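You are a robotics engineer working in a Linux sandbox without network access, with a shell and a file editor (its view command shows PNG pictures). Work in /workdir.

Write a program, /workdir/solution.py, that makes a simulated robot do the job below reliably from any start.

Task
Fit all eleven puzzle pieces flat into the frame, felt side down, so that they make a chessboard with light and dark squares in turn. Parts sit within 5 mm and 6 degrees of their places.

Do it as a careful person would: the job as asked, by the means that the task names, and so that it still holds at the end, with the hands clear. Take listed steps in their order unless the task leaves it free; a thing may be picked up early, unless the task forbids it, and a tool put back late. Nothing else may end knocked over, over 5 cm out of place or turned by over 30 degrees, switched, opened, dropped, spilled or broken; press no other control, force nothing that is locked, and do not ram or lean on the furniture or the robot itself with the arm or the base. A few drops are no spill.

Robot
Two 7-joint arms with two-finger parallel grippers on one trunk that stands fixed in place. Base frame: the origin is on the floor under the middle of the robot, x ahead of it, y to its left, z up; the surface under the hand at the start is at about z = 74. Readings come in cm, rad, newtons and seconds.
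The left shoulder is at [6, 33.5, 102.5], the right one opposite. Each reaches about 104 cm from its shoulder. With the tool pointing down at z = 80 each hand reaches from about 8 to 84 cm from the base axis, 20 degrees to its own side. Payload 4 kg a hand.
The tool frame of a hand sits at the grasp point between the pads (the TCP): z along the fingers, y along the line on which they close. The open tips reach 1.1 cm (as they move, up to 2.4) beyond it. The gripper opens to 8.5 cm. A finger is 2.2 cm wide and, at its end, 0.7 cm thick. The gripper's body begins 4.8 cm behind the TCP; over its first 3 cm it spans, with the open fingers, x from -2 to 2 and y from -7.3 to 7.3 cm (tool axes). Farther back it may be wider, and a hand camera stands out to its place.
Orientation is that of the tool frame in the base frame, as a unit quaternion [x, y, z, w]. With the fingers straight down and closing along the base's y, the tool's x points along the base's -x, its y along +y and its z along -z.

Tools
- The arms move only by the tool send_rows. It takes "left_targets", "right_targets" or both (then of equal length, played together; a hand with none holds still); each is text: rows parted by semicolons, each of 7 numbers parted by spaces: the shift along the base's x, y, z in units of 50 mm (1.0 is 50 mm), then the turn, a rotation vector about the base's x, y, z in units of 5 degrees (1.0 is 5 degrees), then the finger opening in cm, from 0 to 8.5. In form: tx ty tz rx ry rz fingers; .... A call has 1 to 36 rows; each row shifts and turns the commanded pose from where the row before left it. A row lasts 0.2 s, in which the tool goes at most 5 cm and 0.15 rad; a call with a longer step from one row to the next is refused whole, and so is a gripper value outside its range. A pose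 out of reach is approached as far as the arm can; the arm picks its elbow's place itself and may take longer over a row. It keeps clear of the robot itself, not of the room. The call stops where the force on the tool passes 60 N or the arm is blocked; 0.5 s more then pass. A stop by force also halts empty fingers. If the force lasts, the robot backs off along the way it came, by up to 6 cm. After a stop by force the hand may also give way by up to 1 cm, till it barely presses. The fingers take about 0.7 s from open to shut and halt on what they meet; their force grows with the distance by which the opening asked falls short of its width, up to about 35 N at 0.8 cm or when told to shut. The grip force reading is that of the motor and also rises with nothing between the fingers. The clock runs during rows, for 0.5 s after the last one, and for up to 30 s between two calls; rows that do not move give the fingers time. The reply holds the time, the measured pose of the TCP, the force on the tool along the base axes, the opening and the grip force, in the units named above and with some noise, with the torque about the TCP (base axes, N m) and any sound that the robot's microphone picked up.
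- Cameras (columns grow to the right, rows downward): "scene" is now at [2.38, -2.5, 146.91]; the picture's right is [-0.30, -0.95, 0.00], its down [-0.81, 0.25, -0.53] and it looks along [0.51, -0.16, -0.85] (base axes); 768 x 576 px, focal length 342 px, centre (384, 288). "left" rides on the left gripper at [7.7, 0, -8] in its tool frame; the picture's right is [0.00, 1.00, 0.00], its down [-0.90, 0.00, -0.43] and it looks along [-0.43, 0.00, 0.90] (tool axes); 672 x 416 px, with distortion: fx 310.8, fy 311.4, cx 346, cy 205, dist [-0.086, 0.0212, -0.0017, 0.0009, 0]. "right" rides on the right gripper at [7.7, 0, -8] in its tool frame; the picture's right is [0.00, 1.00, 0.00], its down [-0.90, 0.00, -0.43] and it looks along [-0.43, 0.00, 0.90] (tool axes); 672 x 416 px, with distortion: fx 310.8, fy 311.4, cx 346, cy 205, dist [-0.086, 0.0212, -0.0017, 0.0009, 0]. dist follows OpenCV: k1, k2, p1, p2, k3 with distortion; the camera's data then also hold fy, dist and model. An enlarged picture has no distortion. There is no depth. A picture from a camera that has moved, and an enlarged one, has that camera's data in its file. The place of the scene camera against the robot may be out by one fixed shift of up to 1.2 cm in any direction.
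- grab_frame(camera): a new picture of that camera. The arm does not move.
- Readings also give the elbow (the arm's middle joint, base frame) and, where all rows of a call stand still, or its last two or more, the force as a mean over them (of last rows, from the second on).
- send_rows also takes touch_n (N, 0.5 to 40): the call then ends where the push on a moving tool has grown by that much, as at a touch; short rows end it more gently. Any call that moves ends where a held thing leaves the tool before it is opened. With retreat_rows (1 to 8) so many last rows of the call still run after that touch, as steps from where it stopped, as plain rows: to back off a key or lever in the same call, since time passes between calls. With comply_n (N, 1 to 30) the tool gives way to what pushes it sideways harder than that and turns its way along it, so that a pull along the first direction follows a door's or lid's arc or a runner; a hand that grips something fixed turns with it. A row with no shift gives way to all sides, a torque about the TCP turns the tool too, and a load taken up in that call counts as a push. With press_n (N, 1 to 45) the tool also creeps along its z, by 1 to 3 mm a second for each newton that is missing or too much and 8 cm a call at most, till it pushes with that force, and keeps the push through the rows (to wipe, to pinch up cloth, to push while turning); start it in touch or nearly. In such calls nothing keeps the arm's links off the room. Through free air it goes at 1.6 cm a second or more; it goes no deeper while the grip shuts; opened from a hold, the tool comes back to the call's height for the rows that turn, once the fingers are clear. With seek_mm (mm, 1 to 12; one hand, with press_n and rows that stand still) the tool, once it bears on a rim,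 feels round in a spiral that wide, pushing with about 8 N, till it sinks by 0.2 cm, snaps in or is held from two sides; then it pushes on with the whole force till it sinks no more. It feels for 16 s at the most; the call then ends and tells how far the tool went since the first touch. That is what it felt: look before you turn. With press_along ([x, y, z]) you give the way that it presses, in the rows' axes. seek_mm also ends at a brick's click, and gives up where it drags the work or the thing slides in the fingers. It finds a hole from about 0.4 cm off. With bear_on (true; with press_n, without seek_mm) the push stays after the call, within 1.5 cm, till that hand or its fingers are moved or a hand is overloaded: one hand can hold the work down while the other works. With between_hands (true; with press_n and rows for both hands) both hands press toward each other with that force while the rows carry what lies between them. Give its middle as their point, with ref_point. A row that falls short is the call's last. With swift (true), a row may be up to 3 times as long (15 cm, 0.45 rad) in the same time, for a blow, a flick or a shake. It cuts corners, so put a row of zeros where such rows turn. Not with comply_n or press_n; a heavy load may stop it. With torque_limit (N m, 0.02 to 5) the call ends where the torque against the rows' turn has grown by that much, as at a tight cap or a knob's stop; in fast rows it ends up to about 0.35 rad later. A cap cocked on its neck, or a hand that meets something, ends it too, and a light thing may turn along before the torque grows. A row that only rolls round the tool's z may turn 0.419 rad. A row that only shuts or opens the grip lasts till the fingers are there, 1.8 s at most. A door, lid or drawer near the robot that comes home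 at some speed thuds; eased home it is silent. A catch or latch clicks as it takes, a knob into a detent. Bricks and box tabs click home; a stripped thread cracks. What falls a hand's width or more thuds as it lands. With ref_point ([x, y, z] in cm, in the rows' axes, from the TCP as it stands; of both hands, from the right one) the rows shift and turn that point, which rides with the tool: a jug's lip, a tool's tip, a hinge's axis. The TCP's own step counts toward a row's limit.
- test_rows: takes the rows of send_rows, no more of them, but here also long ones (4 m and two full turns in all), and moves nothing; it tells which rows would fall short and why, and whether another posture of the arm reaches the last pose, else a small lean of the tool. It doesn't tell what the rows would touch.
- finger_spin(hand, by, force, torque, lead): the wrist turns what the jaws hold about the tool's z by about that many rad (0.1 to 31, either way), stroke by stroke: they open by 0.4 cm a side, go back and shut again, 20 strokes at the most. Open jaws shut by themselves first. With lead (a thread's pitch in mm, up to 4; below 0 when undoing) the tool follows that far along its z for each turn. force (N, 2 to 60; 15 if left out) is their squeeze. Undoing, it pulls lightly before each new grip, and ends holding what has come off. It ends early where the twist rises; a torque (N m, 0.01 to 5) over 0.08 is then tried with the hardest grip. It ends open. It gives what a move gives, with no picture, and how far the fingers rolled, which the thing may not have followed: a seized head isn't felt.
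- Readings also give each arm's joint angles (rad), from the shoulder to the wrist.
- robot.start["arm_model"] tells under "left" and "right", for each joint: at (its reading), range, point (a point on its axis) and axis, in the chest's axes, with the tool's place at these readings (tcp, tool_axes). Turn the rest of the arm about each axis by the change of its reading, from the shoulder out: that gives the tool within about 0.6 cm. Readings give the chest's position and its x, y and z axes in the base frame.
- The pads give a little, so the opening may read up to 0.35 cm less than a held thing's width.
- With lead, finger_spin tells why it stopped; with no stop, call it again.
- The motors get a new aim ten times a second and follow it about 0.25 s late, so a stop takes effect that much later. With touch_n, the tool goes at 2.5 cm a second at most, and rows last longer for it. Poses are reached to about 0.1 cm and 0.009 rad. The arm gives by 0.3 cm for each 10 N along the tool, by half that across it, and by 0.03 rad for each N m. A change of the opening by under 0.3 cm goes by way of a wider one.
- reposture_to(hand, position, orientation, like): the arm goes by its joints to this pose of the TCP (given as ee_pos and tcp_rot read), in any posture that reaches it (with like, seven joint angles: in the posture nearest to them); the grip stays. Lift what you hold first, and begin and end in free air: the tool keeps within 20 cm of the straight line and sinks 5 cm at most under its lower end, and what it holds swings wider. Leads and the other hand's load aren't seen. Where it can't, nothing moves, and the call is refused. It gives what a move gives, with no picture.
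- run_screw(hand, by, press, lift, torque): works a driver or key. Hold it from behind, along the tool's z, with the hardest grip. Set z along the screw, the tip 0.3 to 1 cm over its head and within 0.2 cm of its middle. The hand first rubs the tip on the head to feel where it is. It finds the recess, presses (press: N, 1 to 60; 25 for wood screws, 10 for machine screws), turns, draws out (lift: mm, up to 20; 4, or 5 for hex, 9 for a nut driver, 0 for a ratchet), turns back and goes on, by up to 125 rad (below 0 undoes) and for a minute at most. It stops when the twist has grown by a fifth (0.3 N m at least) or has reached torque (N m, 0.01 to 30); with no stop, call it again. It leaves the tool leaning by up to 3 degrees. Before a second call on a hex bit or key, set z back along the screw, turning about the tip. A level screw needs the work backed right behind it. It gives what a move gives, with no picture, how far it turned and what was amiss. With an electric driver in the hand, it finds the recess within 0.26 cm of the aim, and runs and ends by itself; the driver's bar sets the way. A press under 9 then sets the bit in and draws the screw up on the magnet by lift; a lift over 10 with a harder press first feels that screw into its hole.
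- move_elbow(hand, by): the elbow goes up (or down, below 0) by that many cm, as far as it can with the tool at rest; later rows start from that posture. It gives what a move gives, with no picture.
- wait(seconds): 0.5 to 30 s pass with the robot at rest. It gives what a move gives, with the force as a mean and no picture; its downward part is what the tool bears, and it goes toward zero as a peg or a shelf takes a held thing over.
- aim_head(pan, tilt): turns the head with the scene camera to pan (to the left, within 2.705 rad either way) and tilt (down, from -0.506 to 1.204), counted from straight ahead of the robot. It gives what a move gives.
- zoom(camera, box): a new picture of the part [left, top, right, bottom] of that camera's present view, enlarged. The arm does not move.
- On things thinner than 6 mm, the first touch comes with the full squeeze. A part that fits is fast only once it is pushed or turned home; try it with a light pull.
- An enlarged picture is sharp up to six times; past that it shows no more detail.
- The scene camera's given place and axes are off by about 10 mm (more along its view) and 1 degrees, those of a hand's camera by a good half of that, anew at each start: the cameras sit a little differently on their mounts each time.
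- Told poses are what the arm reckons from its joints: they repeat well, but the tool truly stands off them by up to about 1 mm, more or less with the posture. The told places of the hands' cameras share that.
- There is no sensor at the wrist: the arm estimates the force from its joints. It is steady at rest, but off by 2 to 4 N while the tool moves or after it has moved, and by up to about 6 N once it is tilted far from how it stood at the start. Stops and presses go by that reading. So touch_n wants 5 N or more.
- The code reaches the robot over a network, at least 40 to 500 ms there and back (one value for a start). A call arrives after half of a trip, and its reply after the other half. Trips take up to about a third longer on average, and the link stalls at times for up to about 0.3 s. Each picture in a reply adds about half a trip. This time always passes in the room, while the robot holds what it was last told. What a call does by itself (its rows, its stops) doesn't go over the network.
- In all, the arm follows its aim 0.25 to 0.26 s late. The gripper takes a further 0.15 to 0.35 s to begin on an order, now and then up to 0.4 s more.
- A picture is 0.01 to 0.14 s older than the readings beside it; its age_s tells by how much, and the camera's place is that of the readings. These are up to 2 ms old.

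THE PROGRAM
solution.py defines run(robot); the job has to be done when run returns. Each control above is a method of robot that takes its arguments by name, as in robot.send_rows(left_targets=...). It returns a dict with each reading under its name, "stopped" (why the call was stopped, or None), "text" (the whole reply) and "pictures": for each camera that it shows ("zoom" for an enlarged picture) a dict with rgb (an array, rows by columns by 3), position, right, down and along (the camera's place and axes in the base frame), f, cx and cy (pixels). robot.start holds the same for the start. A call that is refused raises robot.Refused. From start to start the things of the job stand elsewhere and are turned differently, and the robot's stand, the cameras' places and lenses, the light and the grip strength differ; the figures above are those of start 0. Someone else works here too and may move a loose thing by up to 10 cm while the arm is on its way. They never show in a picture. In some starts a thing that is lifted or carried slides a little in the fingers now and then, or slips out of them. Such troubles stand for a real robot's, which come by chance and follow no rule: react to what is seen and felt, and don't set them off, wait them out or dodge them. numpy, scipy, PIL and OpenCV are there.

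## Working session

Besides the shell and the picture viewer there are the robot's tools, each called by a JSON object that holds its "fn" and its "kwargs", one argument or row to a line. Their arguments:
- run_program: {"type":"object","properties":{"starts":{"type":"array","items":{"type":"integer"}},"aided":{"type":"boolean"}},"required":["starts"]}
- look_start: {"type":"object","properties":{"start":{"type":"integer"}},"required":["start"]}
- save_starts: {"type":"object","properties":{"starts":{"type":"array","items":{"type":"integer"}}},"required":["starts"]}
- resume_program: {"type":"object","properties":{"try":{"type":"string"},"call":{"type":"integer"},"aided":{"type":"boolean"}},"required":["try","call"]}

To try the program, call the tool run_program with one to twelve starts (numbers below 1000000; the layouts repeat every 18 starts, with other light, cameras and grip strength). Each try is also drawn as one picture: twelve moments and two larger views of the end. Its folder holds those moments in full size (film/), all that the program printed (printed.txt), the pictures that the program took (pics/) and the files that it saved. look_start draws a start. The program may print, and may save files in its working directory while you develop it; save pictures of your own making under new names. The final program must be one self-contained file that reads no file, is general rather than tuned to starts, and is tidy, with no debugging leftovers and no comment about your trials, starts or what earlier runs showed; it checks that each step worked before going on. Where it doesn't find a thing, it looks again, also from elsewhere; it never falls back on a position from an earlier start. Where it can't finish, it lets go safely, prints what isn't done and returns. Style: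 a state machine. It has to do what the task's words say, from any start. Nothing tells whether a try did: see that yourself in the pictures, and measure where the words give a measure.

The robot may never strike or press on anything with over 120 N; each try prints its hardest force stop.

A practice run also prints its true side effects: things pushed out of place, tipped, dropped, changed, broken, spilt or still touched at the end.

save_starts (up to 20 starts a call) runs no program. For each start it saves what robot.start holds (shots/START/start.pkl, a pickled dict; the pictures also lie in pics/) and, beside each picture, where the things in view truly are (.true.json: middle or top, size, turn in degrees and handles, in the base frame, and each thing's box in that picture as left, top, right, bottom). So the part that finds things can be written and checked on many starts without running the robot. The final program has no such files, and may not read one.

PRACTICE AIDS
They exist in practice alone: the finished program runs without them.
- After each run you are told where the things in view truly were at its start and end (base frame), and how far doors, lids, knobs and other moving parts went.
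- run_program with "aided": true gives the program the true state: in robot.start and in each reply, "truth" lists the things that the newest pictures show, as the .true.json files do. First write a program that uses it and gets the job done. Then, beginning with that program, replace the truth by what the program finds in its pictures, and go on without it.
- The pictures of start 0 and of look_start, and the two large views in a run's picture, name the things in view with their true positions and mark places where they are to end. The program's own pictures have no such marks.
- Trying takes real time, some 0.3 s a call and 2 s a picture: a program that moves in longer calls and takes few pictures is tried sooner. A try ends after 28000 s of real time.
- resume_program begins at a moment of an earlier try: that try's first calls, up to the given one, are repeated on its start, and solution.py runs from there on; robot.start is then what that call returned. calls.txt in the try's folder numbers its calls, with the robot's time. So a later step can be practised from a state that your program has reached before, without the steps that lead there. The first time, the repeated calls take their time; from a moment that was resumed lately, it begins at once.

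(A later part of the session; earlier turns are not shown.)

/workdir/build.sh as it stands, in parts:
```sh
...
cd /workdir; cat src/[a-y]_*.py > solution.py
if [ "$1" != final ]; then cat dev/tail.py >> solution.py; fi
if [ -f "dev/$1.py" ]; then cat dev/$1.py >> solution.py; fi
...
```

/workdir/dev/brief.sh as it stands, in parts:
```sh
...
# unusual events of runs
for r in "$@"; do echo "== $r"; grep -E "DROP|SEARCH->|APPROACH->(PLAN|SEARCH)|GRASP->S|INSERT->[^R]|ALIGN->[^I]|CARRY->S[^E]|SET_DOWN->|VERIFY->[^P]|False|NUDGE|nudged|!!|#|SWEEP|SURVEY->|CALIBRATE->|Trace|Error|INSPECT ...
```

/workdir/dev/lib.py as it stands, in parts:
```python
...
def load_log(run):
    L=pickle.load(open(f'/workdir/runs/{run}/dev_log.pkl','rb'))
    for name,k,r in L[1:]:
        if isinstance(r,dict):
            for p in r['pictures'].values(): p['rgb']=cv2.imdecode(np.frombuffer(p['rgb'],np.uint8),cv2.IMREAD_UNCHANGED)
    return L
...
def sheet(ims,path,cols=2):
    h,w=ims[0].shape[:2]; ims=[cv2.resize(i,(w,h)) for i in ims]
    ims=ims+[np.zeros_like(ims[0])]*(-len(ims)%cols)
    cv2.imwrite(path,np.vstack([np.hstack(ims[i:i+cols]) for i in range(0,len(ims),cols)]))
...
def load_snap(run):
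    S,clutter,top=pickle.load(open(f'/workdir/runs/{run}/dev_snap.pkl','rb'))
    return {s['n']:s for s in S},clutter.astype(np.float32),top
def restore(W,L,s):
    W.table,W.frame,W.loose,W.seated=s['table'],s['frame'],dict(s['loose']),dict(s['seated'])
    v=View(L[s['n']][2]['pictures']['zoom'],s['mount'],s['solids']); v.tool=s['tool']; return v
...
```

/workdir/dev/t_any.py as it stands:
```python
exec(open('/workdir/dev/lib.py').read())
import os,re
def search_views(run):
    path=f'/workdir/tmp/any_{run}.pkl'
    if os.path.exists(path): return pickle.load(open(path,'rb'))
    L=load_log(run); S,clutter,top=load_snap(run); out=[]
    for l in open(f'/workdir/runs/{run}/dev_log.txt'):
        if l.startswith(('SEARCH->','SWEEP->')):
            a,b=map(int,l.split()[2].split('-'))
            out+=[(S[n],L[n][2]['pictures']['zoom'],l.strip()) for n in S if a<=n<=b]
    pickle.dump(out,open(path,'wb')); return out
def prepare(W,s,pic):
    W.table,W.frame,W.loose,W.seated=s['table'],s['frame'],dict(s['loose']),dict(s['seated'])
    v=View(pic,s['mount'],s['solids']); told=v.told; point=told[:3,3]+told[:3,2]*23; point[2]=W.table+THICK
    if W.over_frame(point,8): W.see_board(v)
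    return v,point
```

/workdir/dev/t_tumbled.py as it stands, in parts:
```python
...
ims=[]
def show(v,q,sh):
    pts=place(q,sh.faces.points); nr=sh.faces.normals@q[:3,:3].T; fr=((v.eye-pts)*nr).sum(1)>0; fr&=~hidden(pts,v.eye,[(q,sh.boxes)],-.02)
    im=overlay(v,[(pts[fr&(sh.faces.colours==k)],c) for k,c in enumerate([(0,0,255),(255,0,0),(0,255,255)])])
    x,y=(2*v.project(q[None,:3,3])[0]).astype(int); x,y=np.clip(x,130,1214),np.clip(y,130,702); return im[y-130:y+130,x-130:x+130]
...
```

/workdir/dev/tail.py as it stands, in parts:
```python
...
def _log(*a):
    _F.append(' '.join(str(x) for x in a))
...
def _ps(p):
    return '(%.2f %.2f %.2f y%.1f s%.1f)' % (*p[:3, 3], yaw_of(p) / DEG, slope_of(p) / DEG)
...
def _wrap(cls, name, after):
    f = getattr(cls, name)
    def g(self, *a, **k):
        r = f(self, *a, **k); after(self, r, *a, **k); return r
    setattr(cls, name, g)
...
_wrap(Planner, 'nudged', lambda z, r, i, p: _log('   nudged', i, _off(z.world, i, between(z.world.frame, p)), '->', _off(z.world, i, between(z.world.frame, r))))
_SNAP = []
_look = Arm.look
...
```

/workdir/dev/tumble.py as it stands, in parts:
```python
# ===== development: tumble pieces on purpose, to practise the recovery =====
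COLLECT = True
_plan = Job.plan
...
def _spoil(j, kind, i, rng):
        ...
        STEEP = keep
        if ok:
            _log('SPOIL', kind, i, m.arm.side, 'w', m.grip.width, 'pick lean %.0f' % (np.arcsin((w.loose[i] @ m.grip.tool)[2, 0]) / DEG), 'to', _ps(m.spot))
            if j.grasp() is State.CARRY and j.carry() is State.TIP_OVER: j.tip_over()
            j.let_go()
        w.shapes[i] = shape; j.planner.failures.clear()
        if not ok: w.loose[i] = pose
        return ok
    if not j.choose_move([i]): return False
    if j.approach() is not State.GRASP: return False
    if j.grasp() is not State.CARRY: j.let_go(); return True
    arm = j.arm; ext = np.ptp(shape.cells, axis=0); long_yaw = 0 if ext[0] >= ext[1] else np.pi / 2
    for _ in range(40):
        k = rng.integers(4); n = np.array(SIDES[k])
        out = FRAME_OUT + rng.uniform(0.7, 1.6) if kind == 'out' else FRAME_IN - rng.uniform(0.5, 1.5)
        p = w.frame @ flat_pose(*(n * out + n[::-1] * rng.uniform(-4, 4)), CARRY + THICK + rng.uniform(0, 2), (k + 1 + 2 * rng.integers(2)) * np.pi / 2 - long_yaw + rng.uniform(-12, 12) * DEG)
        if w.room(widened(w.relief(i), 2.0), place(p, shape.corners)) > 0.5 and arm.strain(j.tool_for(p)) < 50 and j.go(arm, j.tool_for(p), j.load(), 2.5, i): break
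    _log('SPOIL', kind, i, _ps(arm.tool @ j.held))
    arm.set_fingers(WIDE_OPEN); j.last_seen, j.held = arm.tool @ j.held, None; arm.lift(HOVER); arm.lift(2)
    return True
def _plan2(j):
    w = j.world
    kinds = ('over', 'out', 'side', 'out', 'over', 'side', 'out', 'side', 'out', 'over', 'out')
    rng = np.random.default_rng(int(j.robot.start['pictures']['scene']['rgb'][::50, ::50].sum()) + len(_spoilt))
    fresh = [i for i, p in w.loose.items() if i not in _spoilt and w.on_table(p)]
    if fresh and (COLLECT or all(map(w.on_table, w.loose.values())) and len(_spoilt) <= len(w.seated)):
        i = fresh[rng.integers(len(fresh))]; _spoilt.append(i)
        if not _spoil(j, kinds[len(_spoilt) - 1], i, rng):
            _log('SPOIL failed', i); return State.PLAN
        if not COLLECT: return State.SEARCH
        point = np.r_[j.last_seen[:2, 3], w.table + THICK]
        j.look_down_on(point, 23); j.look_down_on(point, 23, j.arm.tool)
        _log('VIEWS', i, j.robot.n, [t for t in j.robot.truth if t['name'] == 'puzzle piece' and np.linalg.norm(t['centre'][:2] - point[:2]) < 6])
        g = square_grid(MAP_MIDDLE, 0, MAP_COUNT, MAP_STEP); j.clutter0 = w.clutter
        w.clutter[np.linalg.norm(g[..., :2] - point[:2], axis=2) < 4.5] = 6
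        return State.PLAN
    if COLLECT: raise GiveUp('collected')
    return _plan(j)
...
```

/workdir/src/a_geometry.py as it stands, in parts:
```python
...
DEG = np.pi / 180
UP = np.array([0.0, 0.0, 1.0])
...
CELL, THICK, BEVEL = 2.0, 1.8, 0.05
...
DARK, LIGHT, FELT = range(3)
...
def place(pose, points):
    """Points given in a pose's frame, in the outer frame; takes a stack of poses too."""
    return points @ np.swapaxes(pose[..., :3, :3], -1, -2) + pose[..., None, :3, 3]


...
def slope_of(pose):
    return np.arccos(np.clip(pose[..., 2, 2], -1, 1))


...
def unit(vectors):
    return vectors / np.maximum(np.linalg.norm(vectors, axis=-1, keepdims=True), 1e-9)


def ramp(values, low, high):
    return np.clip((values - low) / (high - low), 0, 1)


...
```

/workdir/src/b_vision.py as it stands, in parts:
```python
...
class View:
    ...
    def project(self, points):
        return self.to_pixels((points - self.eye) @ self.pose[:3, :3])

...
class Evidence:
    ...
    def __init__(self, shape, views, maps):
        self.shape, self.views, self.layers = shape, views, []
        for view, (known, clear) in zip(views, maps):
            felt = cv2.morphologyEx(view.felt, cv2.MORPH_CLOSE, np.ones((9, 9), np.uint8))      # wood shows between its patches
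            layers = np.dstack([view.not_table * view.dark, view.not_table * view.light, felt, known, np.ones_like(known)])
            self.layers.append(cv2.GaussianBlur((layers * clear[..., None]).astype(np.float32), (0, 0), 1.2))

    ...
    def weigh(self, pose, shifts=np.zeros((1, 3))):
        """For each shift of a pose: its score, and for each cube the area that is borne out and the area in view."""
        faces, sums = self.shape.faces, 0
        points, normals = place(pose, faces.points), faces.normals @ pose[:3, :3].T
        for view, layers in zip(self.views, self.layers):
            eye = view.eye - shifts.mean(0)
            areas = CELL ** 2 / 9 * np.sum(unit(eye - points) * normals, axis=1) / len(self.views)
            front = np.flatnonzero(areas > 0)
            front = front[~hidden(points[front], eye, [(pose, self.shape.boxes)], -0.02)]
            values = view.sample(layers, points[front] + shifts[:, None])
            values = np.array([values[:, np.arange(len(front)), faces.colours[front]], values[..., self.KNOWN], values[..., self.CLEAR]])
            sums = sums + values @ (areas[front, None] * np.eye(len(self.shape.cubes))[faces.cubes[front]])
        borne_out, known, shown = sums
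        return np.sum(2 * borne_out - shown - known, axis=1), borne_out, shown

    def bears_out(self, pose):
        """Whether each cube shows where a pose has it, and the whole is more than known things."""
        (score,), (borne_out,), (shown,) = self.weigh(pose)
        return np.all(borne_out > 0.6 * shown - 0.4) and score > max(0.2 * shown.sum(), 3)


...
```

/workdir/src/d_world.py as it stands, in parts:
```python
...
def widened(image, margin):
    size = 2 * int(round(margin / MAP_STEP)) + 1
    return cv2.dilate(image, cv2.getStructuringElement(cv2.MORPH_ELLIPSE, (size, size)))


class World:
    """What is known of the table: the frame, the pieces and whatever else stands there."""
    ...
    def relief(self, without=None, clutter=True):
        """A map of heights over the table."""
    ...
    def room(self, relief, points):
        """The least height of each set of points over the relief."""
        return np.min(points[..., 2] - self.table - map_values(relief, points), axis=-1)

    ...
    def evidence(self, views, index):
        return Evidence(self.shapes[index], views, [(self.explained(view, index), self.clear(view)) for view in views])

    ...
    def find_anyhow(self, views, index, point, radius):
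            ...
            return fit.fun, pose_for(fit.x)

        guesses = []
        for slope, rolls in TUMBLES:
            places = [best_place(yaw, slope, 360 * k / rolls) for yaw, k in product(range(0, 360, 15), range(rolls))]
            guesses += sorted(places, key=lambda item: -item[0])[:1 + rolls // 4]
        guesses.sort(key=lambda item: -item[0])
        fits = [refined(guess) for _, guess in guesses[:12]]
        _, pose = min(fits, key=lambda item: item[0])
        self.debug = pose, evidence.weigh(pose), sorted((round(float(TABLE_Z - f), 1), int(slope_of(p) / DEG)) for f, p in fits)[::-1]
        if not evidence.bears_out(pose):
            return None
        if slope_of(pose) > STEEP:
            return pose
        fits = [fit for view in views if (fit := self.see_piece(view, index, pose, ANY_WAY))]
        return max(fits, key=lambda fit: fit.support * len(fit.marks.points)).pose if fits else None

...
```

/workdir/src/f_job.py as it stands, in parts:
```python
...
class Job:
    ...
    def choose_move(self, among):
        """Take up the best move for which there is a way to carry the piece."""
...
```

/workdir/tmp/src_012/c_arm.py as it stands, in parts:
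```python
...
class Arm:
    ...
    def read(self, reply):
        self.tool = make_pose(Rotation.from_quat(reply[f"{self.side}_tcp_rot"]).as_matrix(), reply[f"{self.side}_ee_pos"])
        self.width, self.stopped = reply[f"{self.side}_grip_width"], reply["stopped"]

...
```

```bash
cd /workdir; python - <<'E'
def sub(path, old, new):
    s=open(path).read(); assert s.count(old)==1,(path,old,s.count(old)); open(path,'w').write(s.replace(old,new))
G,V,D,P,J='src/a_geometry.py','src/b_vision.py','src/d_world.py','src/e_plan.py','src/f_job.py'
sub(V,'''            felt = cv2.morphologyEx(view.felt, cv2.MORPH_CLOSE, np.ones((9, 9), np.uint8))      # wood shows between its patches
''','''            felt = cv2.erode(cv2.dilate(view.felt, None, iterations=5), None, iterations=3)    # wood shows round each patch
''')
sub(D,'''        _, pose = min(fits, key=lambda item: item[0])
''','''        _, pose = min(fits, key=lambda item: item[0] + 100 * (not evidence.bears_out(item[1])))
''')
s=open('dev/tumble.py').read().replace('COLLECT = True','COLLECT = False')
s=s.replace("kinds = ('over', 'out', 'side', 'out', 'over', 'side', 'out', 'side', 'out', 'over', 'out')","kinds = ('out', 'side', 'in', 'over', 'out', 'in', 'side', 'out', 'in', 'out', 'out')")
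s=s.replace("if w.room(widened(w.relief(i), 2.0), place(p, shape.corners)) > 0.5 and","if w.room(widened(w.clutter, 6.0), place(p, shape.corners) - 3 * UP) > 0 and")
s=s.replace("for _ in range(40):\n        k = rng","for _ in range(80):\n        k = rng")
s=s.replace("if not j.choose_move([i]): return False","j.index = i\n    if not j.choose_move([i]): return False")
open('dev/tumble.py','w').write(s)
sub('dev/tail.py','_SNAP = []','''_wrap(World, 'find_anyhow', lambda w, r, views, i, *a: _log('   anyhow', i, len(views), r is not None, _ps(w.debug[0]), 'score %.1f/%.1f' % (w.debug[1][0][0], w.debug[1][2].sum()), 'slack %.1f' % (w.debug[1][1] - .6 * w.debug[1][2] + .4).min(), w.debug[2][:4]) if hasattr(w, 'debug') else None)
_SNAP = []''')
E
python dev/t_tumbled.py 013_start3 | cut -c1-130; ./build.sh tumble; sed -i 's/grep -E "DROP|/grep -E "SPOIL|anyhow|TIP_OVER->|DROP|/' dev/brief.sh
```

```text
3 3 -- ok [54.6  4.8 75. ] s177 | ([54.7, 4.9, 74.9], 180) 19.3 /21.1 slack 1.7 [(18.3, 177), (18.3, 176), (18.3, 176)] 6s
3 10 FF ok [59.6  7.3 74.9] s3 | ([59.6, 7.2, 74.9], 0) 22.9 /23.9 slack 1.9 [(22.1, 0), (22.1, 0), (22.0, 1)] 7s
3 0 -- ok [ 54.3 -29.9  74.9] s178 | [] 21.8 /25.4 slack 1.0 [(20.8, 179), (20.8, 178), (20.8, 177)] 6s
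3 7 -- ok [ 84.3 -41.5  74.9] s180 | ([84.3, -41.6, 74.9], 180) 23.6 /24.6 slack 1.8 [(22.7, 179), (22.7, 179), (22.7, 179)] 5s
3 9 -- ok [43.  10.1 77. ] s90 | ([43.0, 10.0, 77.0], 90) 11.2 /12.1 slack 0.4 [(8.5, 89), (8.5, 89), (8.5, 89)] 6s
3 5 -- ok [ 40.8 -12.8  76. ] s87 | ([41.1, -12.6, 76.0], 90) 10.5 /11.9 slack 0.4 [(8.7, 87), (8.7, 87), (8.7, 87)] 5s
3 8 f- ok [56.7 21.6 77.1] s89 | ([56.8, 21.6, 77.0], 90) 12.1 /12.9 slack 0.3 [(13.4, 8), (13.4, 6), (13.4, 4)] 6s
3 2 FF ok [66.4 -9.3 74.9] s1 | ([66.4, -9.3, 74.9], 0) 24.4 /25.9 slack 1.8 [(23.1, 15), (23.1, 15), (23.1, 14)] 6s
3 1 -- ok [ 81.6 -29.6  74.9] s178 | ([81.6, -29.6, 74.9], 180) 22.9 /24.3 slack 1.8 [(22.0, 178), (21.9, 178), (21.9, 178)] 6s
3 6 FF ok [69.6 29.3 75.2] s3 | ([69.7, 29.3, 74.9], 0) 22.9 /23.9 slack 1.8 [(22.1, 0), (22.1, 0), (22.1, 0)] 7s
2054 solution.py
```

{"fn": "run_program", "kwargs": {
  "starts": [0,5],
  "aided": true
}}

```text
start 0: the program ran to its end; ended at 1118 s after 509 calls; force stops 0; side effects: none; picture: runs/014_start0/film.png
truly, at the start (base frame, cm): puzzle frame middle [48.7, -12.0, 74.8], turned -90.0 degrees; puzzle piece middle [32.5, -1.5, 74.9], turned 86.0 degrees; puzzle piece middle [57.8, -40.7, 74.9], turned 13.0 degrees; puzzle piece middle [71.8, -16.3, 74.9], turned 116.0 degrees; puzzle piece middle [69.1, 5.9, 74.9], turned -149.0 degrees; puzzle piece middle [31.3, -35.9, 74.9], turned -59.0 degrees; puzzle piece middle [42.4, 18.3, 74.9], turned -68.0 degrees; puzzle piece middle [57.4, 25.7, 74.9], turned 13.0 degrees; puzzle piece middle [42.7, -50.9, 74.9], turned 146.0 degrees; puzzle piece middle [32.2, 8.3, 74.9], turned -91.0 degrees; puzzle piece middle [32.0, -21.9, 74.9], turned -127.0 degrees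; puzzle piece middle [41.3, 7.4, 74.9], turned -63.0 degrees; trackball ball middle [44.3, -39.1, 76.5], turned 152.0 degrees; small dish middle [44.3, -39.1, 75.1], turned -116.0 degrees
truly, at the end (base frame, cm): puzzle frame middle [48.7, -12.0, 74.8], turned -90.0 degrees; puzzle piece middle [32.5, -1.5, 74.9], turned 86.0 degrees; puzzle piece middle [57.8, -40.7, 74.9], turned 13.0 degrees; puzzle piece middle [71.8, -16.3, 74.9], turned 116.0 degrees; puzzle piece middle [69.1, 5.9, 74.9], turned -149.0 degrees; puzzle piece middle [31.3, -35.9, 74.9], turned -59.0 degrees; puzzle piece middle [42.4, 18.3, 74.9], turned -68.0 degrees; puzzle piece middle [57.4, 25.7, 74.9], turned 13.0 degrees; puzzle piece middle [42.7, -50.9, 74.9], turned 146.0 degrees; puzzle piece middle [30.1, -10.6, 74.9], turned 105.0 degrees; puzzle piece middle [32.0, -21.9, 74.9], turned -127.0 degrees; puzzle piece middle [41.3, 7.4, 74.9], turned -63.0 degrees; trackball ball middle [44.3, -39.1, 76.5], turned 152.0 degrees; small dish middle [44.3, -39.1, 75.1], turned -116.0 degrees; new gear middle [44.7, -66.0, 76.0], turned -90.0 degrees; gear cover middle [34.7, -70.0, 75.3], turned -90.0 degrees
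Not finished (too many tries at SEARCH). Pieces not in the frame: L./DL/LD/D., .DL/.LD/LD., .L.L/LDLD, .D/DL/.D/.L, LD/DL/L./D., LD/DL/.D, .D./DLD/.DL, .DL/DLD/..L, LDL/DL./L.., .D./DL./LDL, LDLD/DL...

start 5: the program ran to its end; ended at 1550 s after 674 calls; force stops 0; side effects: none; picture: runs/014_start5/film.png
truly, at the start (base frame, cm): puzzle frame middle [69.6, -0.2, 74.8], turned 3.0 degrees; puzzle piece middle [61.4, -15.7, 74.9], turned -72.0 degrees; puzzle piece middle [56.9, -39.8, 74.9], turned 61.0 degrees; puzzle piece middle [82.0, -21.2, 74.9], turned 68.0 degrees; puzzle piece middle [74.0, 17.9, 74.9], turned 32.0 degrees; puzzle piece middle [55.5, -28.8, 74.9], turned -94.0 degrees; puzzle piece middle [47.7, 35.8, 74.9], turned -138.0 degrees; puzzle piece middle [61.8, 20.6, 74.9], turned -90.0 degrees; puzzle piece middle [47.9, 4.6, 74.9], turned 61.0 degrees; puzzle piece middle [58.1, 30.7, 74.9], turned -62.0 degrees; puzzle piece middle [50.6, -6.3, 74.9], turned -125.0 degrees; puzzle piece middle [48.4, 18.3, 74.9], turned 97.0 degrees; trackball ball middle [71.7, -41.9, 76.5], turned 150.0 degrees; small dish middle [71.7, -41.9, 75.1], turned -118.0 degrees
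truly, at the end (base frame, cm): puzzle frame middle [69.6, -0.2, 74.8], turned 3.0 degrees; puzzle piece middle [61.4, -15.7, 74.9], turned -72.0 degrees; puzzle piece middle [56.9, -39.8, 74.9], turned 61.0 degrees; puzzle piece middle [82.0, -21.2, 74.9], turned 68.0 degrees; puzzle piece middle [74.0, 17.9, 74.9], turned 32.0 degrees; puzzle piece middle [68.9, -17.3, 74.9], turned 98.0 degrees; puzzle piece middle [47.7, 35.8, 74.9], turned -138.0 degrees; puzzle piece middle [56.9, 14.3, 74.9], turned -84.0 degrees; puzzle piece middle [47.9, 4.6, 74.9], turned 61.0 degrees; puzzle piece middle [58.1, 30.7, 74.9], turned -62.0 degrees; puzzle piece middle [50.6, -6.3, 74.9], turned -125.0 degrees; puzzle piece middle [48.4, 18.3, 74.9], turned 97.0 degrees; gear cover middle [49.7, -60.0, 75.3], turned -90.0 degrees; new gear middle [59.7, -56.0, 76.0], turned -90.0 degrees; output gear middle [59.7, -64.0, 76.9], turned -90.0 degrees; gear holder middle [59.7, -60.0, 75.0], turned -90.0 degrees
Not finished (too many tries at SEARCH). Pieces not in the frame: L./DL/LD/D., .DL/.LD/LD., .L.L/LDLD, .D/DL/.D/.L, LD/DL/L./D., LD/DL/.D, .D./DLD/.DL, .DL/DLD/..L, LDL/DL./L.., .D./DL./LDL, LDLD/DL...
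```

```bash
cd /workdir; sed -n '12,32p' runs/014_start0/dev_log.txt | sed -E 's/ q \[.*//' | cut -c1-200; echo; sed -n '12,40p' runs/014_start5/dev_log.txt | sed -E 's/ q \[.*//'| cut -c1-200;  grep -n -A14 "SPOIL side" runs/014_start5/dev_log.txt | sed -E 's/ q \[.*//'| cut -c1-200
```

```text
SURVEY->PLAN calls 56-65 t104 r167 frame (48.67 -12.02 73.98 y-89.6 s0.0) missing []
APPROACH->GRASP calls 66-69 t113 r177 (32.18 8.31 75.78 y-90.2 s0.0) truth [32.2, 8.3, 74.9] y-91.0 t0
GRASP->CARRY calls 70-77 t126 r192 width 3.92
SPOIL out 8 (38.29 -12.57 80.00 y82.7 s0.5)
   anyhow 8 4 True (30.08 -10.64 73.94 y105.4 s180.0) score 19.4/25.8 slack 1.2 [(18.5, 179), (18.5, 179), (18.5, 179), (6.9, 179)]
   file 8 [+3.53 -23.53 -165.0d z-2.64 s180.0] False
SEARCH->PLAN calls 83-94 t151 r252 (30.08 -10.64 73.94 y105.4 s180.0) truth [30.1, -10.6, 74.9] y105.0 t180
   best alone [ 0.12 -0.12 -0.  ] gap 0.220
PLAN->APPROACH calls 95-94 t151 r253 piece 8 right w3.9 lean40 depth1.40 drop-1.00 spot (69.15 -46.78 77.48 y-120.0 s60.0) at (30.08 -10.64 73.94 y105.4 s180.0)
APPROACH->SEARCH calls 95-97 t172 r281 
   anyhow 8 4 True (30.13 -10.55 73.98 y105.3 s179.6) score 23.2/25.5 slack 1.7 [(22.3, 179), (22.3, 179), (22.3, 179), (22.3, 179)]
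   file 8 [+3.44 -23.48 -165.1d z-2.60 s179.6] False
SEARCH->PLAN calls 98-109 t187 r324 (30.13 -10.55 73.98 y105.3 s179.6) truth [30.1, -10.6, 74.9] y105.0 t180
   best alone [ 0.12 -0.12 -0.  ] gap 0.220
PLAN->APPROACH calls 110-109 t187 r325 piece 8 left w3.9 lean40 depth1.41 drop-1.00 spot (71.92 17.94 77.48 y-170.0 s60.0) at (30.13 -10.55 73.98 y105.3 s179.6)
APPROACH->SEARCH calls 110-114 t212 r361 
   anyhow 8 4 True (30.27 -10.44 74.03 y105.5 s178.9) score 23.2/25.4 slack 1.7 [(22.3, 179), (22.3, 178), (22.3, 178), (22.3, 178)]
   file 8 [+3.34 -23.33 -164.9d z-2.55 s178.9] False
SEARCH->PLAN calls 115-126 t225 r395 (30.27 -10.44 74.03 y105.5 s178.9) truth [30.1, -10.6, 74.9] y105.0 t180
   best alone [ 0.12 -0.12 -0.  ] gap 0.220
PLAN->APPROACH calls 127-126 t225 r396 piece 8 right w5.9 lean40 depth1.38 drop-1.00 spot (78.48 -30.80 77.48 y-60.0 s60.0) at (30.27 -10.44 74.03 y105.5 s178.9)

FIND_FRAME->SURVEY calls 67-69 t114 r171 (69.51 -0.14 73.98 y2.8 s0.0) head [ 0.64 -0.34  0.31 -0.1   0.15  0.18]
SURVEY->PLAN calls 70-79 t120 r190 frame (69.51 -0.14 73.98 y-177.2 s0.0) missing []
APPROACH->GRASP calls 80-83 t126 r197 (55.49 -28.72 75.78 y-94.4 s0.0) truth [55.5, -28.8, 74.9] y-94.0 t0
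GRASP->CARRY calls 84-91 t139 r213 width 3.92
SPOIL out 4 (70.16 -11.19 80.41 y-81.5 s0.3)
   anyhow 4 4 True (68.78 -17.25 73.97 y98.3 s180.0) score 20.2/26.6 slack 0.9 [(19.3, 179), (19.3, 179), (19.3, 179), (19.3, 179)]
   file 4 [-2.30 +19.12 -84.5d z-2.62 s180.0] False
SEARCH->PLAN calls 97-111 t166 r271 (68.78 -17.25 73.97 y98.3 s180.0) truth [68.9, -17.3, 74.9] y98.0 t180
   best alone [0. 0. 0.] gap 0.230
PLAN->APPROACH calls 112-111 t166 r271 piece 4 left w1.9 lean40 depth1.52 drop-1.00 spot (69.25 -27.00 78.35 y-170.0 s60.0) at (68.78 -17.25 73.97 y98.3 s180.0)
APPROACH->SEARCH calls 112-116 t190 r303 
   anyhow 4 4 True (68.81 -17.31 74.10 y98.2 s178.3) score 21.7/25.7 slack 1.3 [(20.7, 178), (20.7, 178), (20.7, 178), (20.7, 178)]
   file 4 [-2.27 +19.02 -84.9d z-2.49 s178.3] False
SEARCH->PLAN calls 117-133 t219 r365 (68.81 -17.31 74.10 y98.2 s178.3) truth [68.9, -17.3, 74.9] y98.0 t180
   best alone [0. 0. 0.] gap 0.230
PLAN->APPROACH calls 134-133 t219 r366 piece 4 left w3.9 lean40 depth1.48 drop-1.00 spot (52.11 -25.83 76.62 y180.0 s60.0) at (68.81 -17.31 74.10 y98.2 s178.3)
APPROACH->SEARCH calls 134-138 t241 r388 
   anyhow 4 4 True (68.83 -17.31 74.04 y98.3 s178.9) score 21.9/25.7 slack 1.4 [(21.0, 179), (21.0, 178), (21.0, 178), (21.0, 178)]
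   file 4 [-2.34 +19.06 -84.8d z-2.54 s178.9] False
SEARCH->PLAN calls 139-155 t272 r439 (68.83 -17.31 74.04 y98.3 s178.9) truth [68.9, -17.3, 74.9] y98.0 t180
   best alone [0. 0. 0.] gap 0.230
PLAN->APPROACH calls 156-155 t272 r440 piece 4 left w3.9 lean40 depth1.40 drop-1.00 spot (52.11 -25.83 76.62 y180.0 s60.0) at (68.83 -17.31 74.04 y98.3 s178.9)
APPROACH->SEARCH calls 156-160 t296 r463 
   anyhow 4 4 True (68.82 -17.33 74.04 y98.3 s179.0) score 21.9/25.7 slack 1.3 [(21.0, 179), (21.0, 179), (21.0, 178), (21.0, 178)]
   file 4 [-2.30 +19.04 -84.7d z-2.55 s179.0] False
SEARCH->PLAN calls 161-177 t327 r516 (68.82 -17.33 74.04 y98.3 s179.0) truth [68.9, -17.3, 74.9] y98.0 t180
   best alone [0. 0. 0.] gap 0.230
PLAN->APPROACH calls 178-177 t327 r516 piece 4 left w1.9 lean40 depth1.61 drop-1.00 spot (69.25 -27.00 78.35 y-170.0 s60.0) at (68.82 -17.33 74.04 y98.3 s179.0)
APPROACH->SEARCH calls 178-182 t352 r540 
```

```bash
cd /workdir; cat > tmp/h.py <<'E'
import sys; args=sys.argv[1:]; sys.argv=sys.argv[:1]
exec(open('/workdir/dev/t_tumbled.py').read())
for run in args:
    L=load_log(run); S,_,top=load_snap(run); W=World(); W.table_top=top; k=0
    for l in open(f'runs/{run}/dev_log.txt'):
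        if l.startswith('APPROACH->SEARCH'):
            n=int(l.split()[2].split('-')[1]); s=S[n]; v=restore(W,L,s); i=s['index']; q=W.loose[i]; k+=1
            if k%5!=1: continue
            E=W.evidence([v],i); sc,b,sh=E.weigh(q); print(run,n,'slope %.0f'%(slope_of(q)/DEG),sc,b,sh)
            ims.append(show(v,q,W.shapes[i]))
            x,y=(v.project(q[None,:3,3])[0]).astype(int); x,y=np.clip(x,65,607),np.clip(y,65,351)
            ims.append((E.layers[0][y-65:y+65,x-65:x+65,[1,2,0]]*255).astype(np.uint8))
sheet(ims,'tmp/a.png',6)
E
python tmp/h.py 014_start0 014_start5
```

```text
014_start0 97 slope 180 [-1.086] [[0.    0.    3.113 0.    3.323 3.44 ]] [[1.646 1.857 5.391 1.653 5.208 5.082]]
014_start0 183 slope 180 [-5.606] [[2.933 0.    0.038 2.435 0.    2.931]] [[5.308 2.128 2.01  5.365 2.146 5.322]]
014_start0 267 slope 178 [-6.08] [[3.23  2.471 2.999 0.    0.    0.054]] [[5.358 5.396 5.343 2.537 2.552 2.4  ]]
014_start0 351 slope 180 [-6.257] [[2.957 2.07  2.943 0.    0.    0.057]] [[5.333 5.368 5.306 2.141 2.152 2.01 ]]
014_start0 439 slope 180 [-0.839] [[0.    0.    3.192 0.    3.411 2.668]] [[1.53  1.699 5.237 1.519 5.13  4.203]]
014_start5 116 slope 180 [-6.732] [[0.    0.    0.    2.805 0.    2.066]] [[1.493 1.479 1.658 4.717 1.861 5.268]]
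014_start5 226 slope 179 [-4.333] [[0.    0.    0.004 2.545 1.04  4.213]] [[2.138 2.136 2.368 5.356 2.635 5.301]]
014_start5 344 slope 179 [-1.645] [[0.    2.466 0.    3.209 3.273 2.105]] [[1.645 5.19  1.65  5.214 5.091 4.961]]
014_start5 458 slope 179 [-1.393] [[0.    2.671 0.    3.179 3.379 1.951]] [[1.65  5.191 1.656 5.214 5.088 4.954]]
014_start5 576 slope 179 [-4.28] [[0.    0.    0.003 2.734 0.664 4.297]] [[2.077 2.075 2.306 5.341 2.573 5.305]]
```

View /workdir/tmp/a.png

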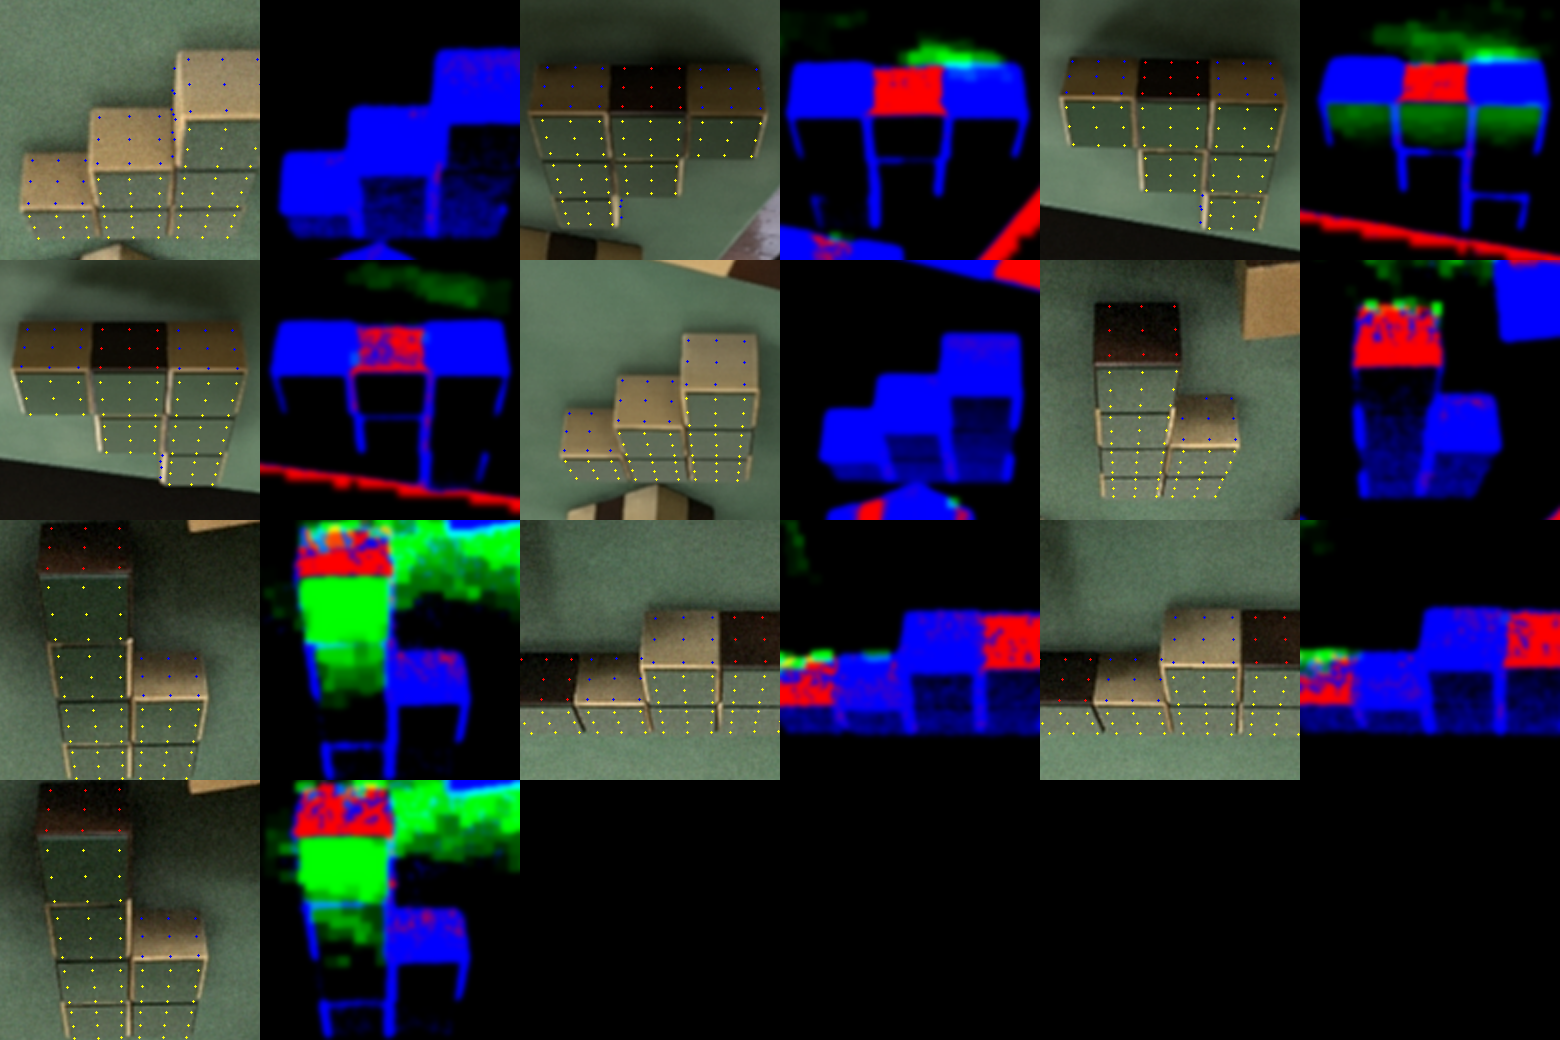

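```bash
cd /workdir; python - <<'E'
def sub(path, old, new):
    s=open(path).read(); assert s.count(old)==1,(path,old,s.count(old)); open(path,'w').write(s.replace(old,new))
G,V,D,P,J='src/a_geometry.py','src/b_vision.py','src/d_world.py','src/e_plan.py','src/f_job.py'
sub(V,'''            areas = CELL ** 2 / 9 * np.sum(unit(eye - points) * normals, axis=1) / len(self.views)
''','''            facing = np.sum(unit(eye - points) * normals, axis=1)
            facing *= np.where(faces.colours == FELT, ramp(facing, 0.6, 0.85), 1)       # felt shines at a slant
            areas = CELL ** 2 / 9 * facing / len(self.views)
''')
E
sed -i 's/if k%5!=1: continue/if k%2!=1: continue/; s/print(run,n.*/print(run,n,"%.1f\/%.1f slack %.1f"%(sc[0],sh.sum(),(b-.6*sh+.4).min()),E.bears_out(q),end=" | ")/' tmp/h.py; python tmp/h.py 014_start0 014_start5; echo; grep -h anyhow runs/014_*/dev_log.txt | awk '{print $2,$3,$4,$9,$11,$13}' | sort | uniq -c | sort -k7 -n | head -5; ./build.sh tumble
```

```text
014_start0 97 9.7/10.1 slack 0.4 True | 014_start0 131 5.9/10.0 slack -0.2 False | 014_start0 163 7.2/9.1 slack 0.4 True | 014_start0 199 9.1/9.5 slack 0.4 True | 014_start0 235 4.2/11.7 slack 0.0 True | 014_start0 267 3.7/11.8 slack 0.2 True | 014_start0 302 9.6/9.9 slack 0.4 True | 014_start0 334 6.4/9.1 slack 0.3 True | 014_start0 368 9.7/17.3 slack 0.1 True | 014_start0 405 7.2/9.2 slack 0.4 True | 014_start0 439 9.1/9.5 slack 0.4 True | 014_start0 475 5.1/11.8 slack 0.2 True | 014_start0 507 4.5/11.9 slack 0.1 True | 014_start5 116 3.5/6.2 slack 0.4 True | 014_start5 160 8.2/13.5 slack -0.1 False | 014_start5 204 9.8/13.5 slack 0.4 True | 014_start5 252 5.3/6.7 slack 0.4 True | 014_start5 300 8.7/13.4 slack 0.4 True | 014_start5 344 8.6/13.5 slack 0.4 True | 014_start5 392 5.2/6.6 slack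 0.4 True | 014_start5 436 5.7/6.7 slack 0.4 True | 014_start5 480 5.4/6.7 slack 0.4 True | 014_start5 528 4.1/7.6 slack 0.3 True | 014_start5 576 4.6/7.3 slack 0.3 True | 014_start5 624 4.3/7.6 slack 0.3 True | 014_start5 672 5.1/6.7 slack 0.4 True | 
      1 4 4 True s180.0) 20.2/26.6 0.9
      1 8 4 True s180.0) 19.4/25.8 1.2
      1 4 4 True s178.0) 21.9/25.7 1.3
      1 4 4 True s178.3) 21.7/25.7 1.3
      1 4 4 True s178.5) 21.7/25.7 1.3
2056 solution.py
```

{"fn": "run_program", "kwargs": {
  "starts": [0,5],
  "aided": true
}}

```text
start 0: the program ran to its end; ended at 1332 s after 784 calls; force stops 0; side effects: none; picture: runs/015_start0/film.png
truly, at the start (base frame, cm): puzzle frame middle [48.7, -12.0, 74.8], turned -90.0 degrees; puzzle piece middle [32.5, -1.5, 74.9], turned 86.0 degrees; puzzle piece middle [57.8, -40.7, 74.9], turned 13.0 degrees; puzzle piece middle [71.8, -16.3, 74.9], turned 116.0 degrees; puzzle piece middle [69.1, 5.9, 74.9], turned -149.0 degrees; puzzle piece middle [31.3, -35.9, 74.9], turned -59.0 degrees; puzzle piece middle [42.4, 18.3, 74.9], turned -68.0 degrees; puzzle piece middle [57.4, 25.7, 74.9], turned 13.0 degrees; puzzle piece middle [42.7, -50.9, 74.9], turned 146.0 degrees; puzzle piece middle [32.2, 8.3, 74.9], turned -91.0 degrees; puzzle piece middle [32.0, -21.9, 74.9], turned -127.0 degrees; puzzle piece middle [41.3, 7.4, 74.9], turned -63.0 degrees; trackball ball middle [44.3, -39.1, 76.5], turned 152.0 degrees; small dish middle [44.3, -39.1, 75.1], turned -116.0 degrees
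truly, at the end (base frame, cm): puzzle frame middle [48.7, -12.0, 74.8], turned -90.0 degrees; puzzle piece middle [44.7, -6.0, 75.7], turned -90.0 degrees; puzzle piece middle [43.7, -9.0, 75.7], turned -90.0 degrees; puzzle piece middle [42.7, -14.1, 75.7], turned -90.0 degrees; puzzle piece middle [44.7, -18.1, 75.7], turned -91.0 degrees; puzzle piece middle [46.7, -16.1, 75.7], turned -90.0 degrees; puzzle piece middle [47.7, -12.1, 75.7], turned -90.0 degrees; puzzle piece middle [49.7, -7.0, 75.7], turned -90.0 degrees; puzzle piece middle [51.7, -17.1, 75.7], turned -90.0 degrees; puzzle piece middle [53.7, -7.0, 75.7], turned -90.0 degrees; puzzle piece middle [53.7, -11.0, 75.7], turned -90.0 degrees; puzzle piece middle [54.6, -16.0, 75.7], turned -91.0 degrees; trackball ball middle [44.3, -39.1, 76.5], turned 152.0 degrees; small dish middle [44.3, -39.1, 75.1], turned -116.0 degrees; new gear middle [44.7, -66.0, 76.0], turned -90.0 degrees; gear cover middle [34.7, -70.0, 75.3], turned -90.0 degrees
1 of 11 pieces lie in their places.
2 of 11 pieces lie in their places.
3 of 11 pieces lie in their places.
4 of 11 pieces lie in their places.
5 of 11 pieces lie in their places.
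6 of 11 pieces lie in their places.
7 of 11 pieces lie in their places.
8 of 11 pieces lie in their places.
9 of 11 pieces lie in their places.
10 of 11 pieces lie in their places.
11 of 11 pieces lie in their places.
All eleven pieces lie in the frame.

start 5: the program ran to its end; ended at 1171 s after 752 calls; force stops 0; side effects: none; picture: runs/015_start5/film.png
truly, at the start (base frame, cm): puzzle frame middle [69.6, -0.2, 74.8], turned 3.0 degrees; puzzle piece middle [61.4, -15.7, 74.9], turned -72.0 degrees; puzzle piece middle [56.9, -39.8, 74.9], turned 61.0 degrees; puzzle piece middle [82.0, -21.2, 74.9], turned 68.0 degrees; puzzle piece middle [74.0, 17.9, 74.9], turned 32.0 degrees; puzzle piece middle [55.5, -28.8, 74.9], turned -94.0 degrees; puzzle piece middle [47.7, 35.8, 74.9], turned -138.0 degrees; puzzle piece middle [61.8, 20.6, 74.9], turned -90.0 degrees; puzzle piece middle [47.9, 4.6, 74.9], turned 61.0 degrees; puzzle piece middle [58.1, 30.7, 74.9], turned -62.0 degrees; puzzle piece middle [50.6, -6.3, 74.9], turned -125.0 degrees; puzzle piece middle [48.4, 18.3, 74.9], turned 97.0 degrees; trackball ball middle [71.7, -41.9, 76.5], turned 150.0 degrees; small dish middle [71.7, -41.9, 75.1], turned -118.0 degrees
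truly, at the end (base frame, cm): puzzle frame middle [69.6, -0.2, 74.8], turned 3.0 degrees; puzzle piece middle [75.5, 4.2, 75.7], turned -177.0 degrees; puzzle piece middle [72.4, 5.0, 75.7], turned -177.0 degrees; puzzle piece middle [67.3, 5.8, 75.7], turned -177.0 degrees; puzzle piece middle [63.3, 3.5, 75.7], turned -177.0 degrees; puzzle piece middle [65.5, 1.6, 75.7], turned -177.0 degrees; puzzle piece middle [69.6, 0.9, 75.7], turned -177.0 degrees; puzzle piece middle [74.7, -0.9, 75.7], turned -177.0 degrees; puzzle piece middle [64.8, -3.5, 75.7], turned -177.0 degrees; puzzle piece middle [74.9, -4.9, 75.7], turned -177.0 degrees; puzzle piece middle [70.9, -5.1, 75.7], turned -177.0 degrees; puzzle piece middle [66.0, -6.4, 75.7], turned -177.0 degrees; gear cover middle [49.7, -60.0, 75.3], turned -90.0 degrees; new gear middle [59.7, -56.0, 76.0], turned -90.0 degrees; output gear middle [59.7, -64.0, 76.9], turned -90.0 degrees; gear holder middle [59.7, -60.0, 75.0], turned -90.0 degrees
1 of 11 pieces lie in their places.
2 of 11 pieces lie in their places.
3 of 11 pieces lie in their places.
4 of 11 pieces lie in their places.
5 of 11 pieces lie in their places.
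6 of 11 pieces lie in their places.
Piece LDL/DL./L.. slipped in the fingers or out of them.
7 of 11 pieces lie in their places.
8 of 11 pieces lie in their places.
9 of 11 pieces lie in their places.
10 of 11 pieces lie in their places.
11 of 11 pieces lie in their places.
All eleven pieces lie in the frame.
```

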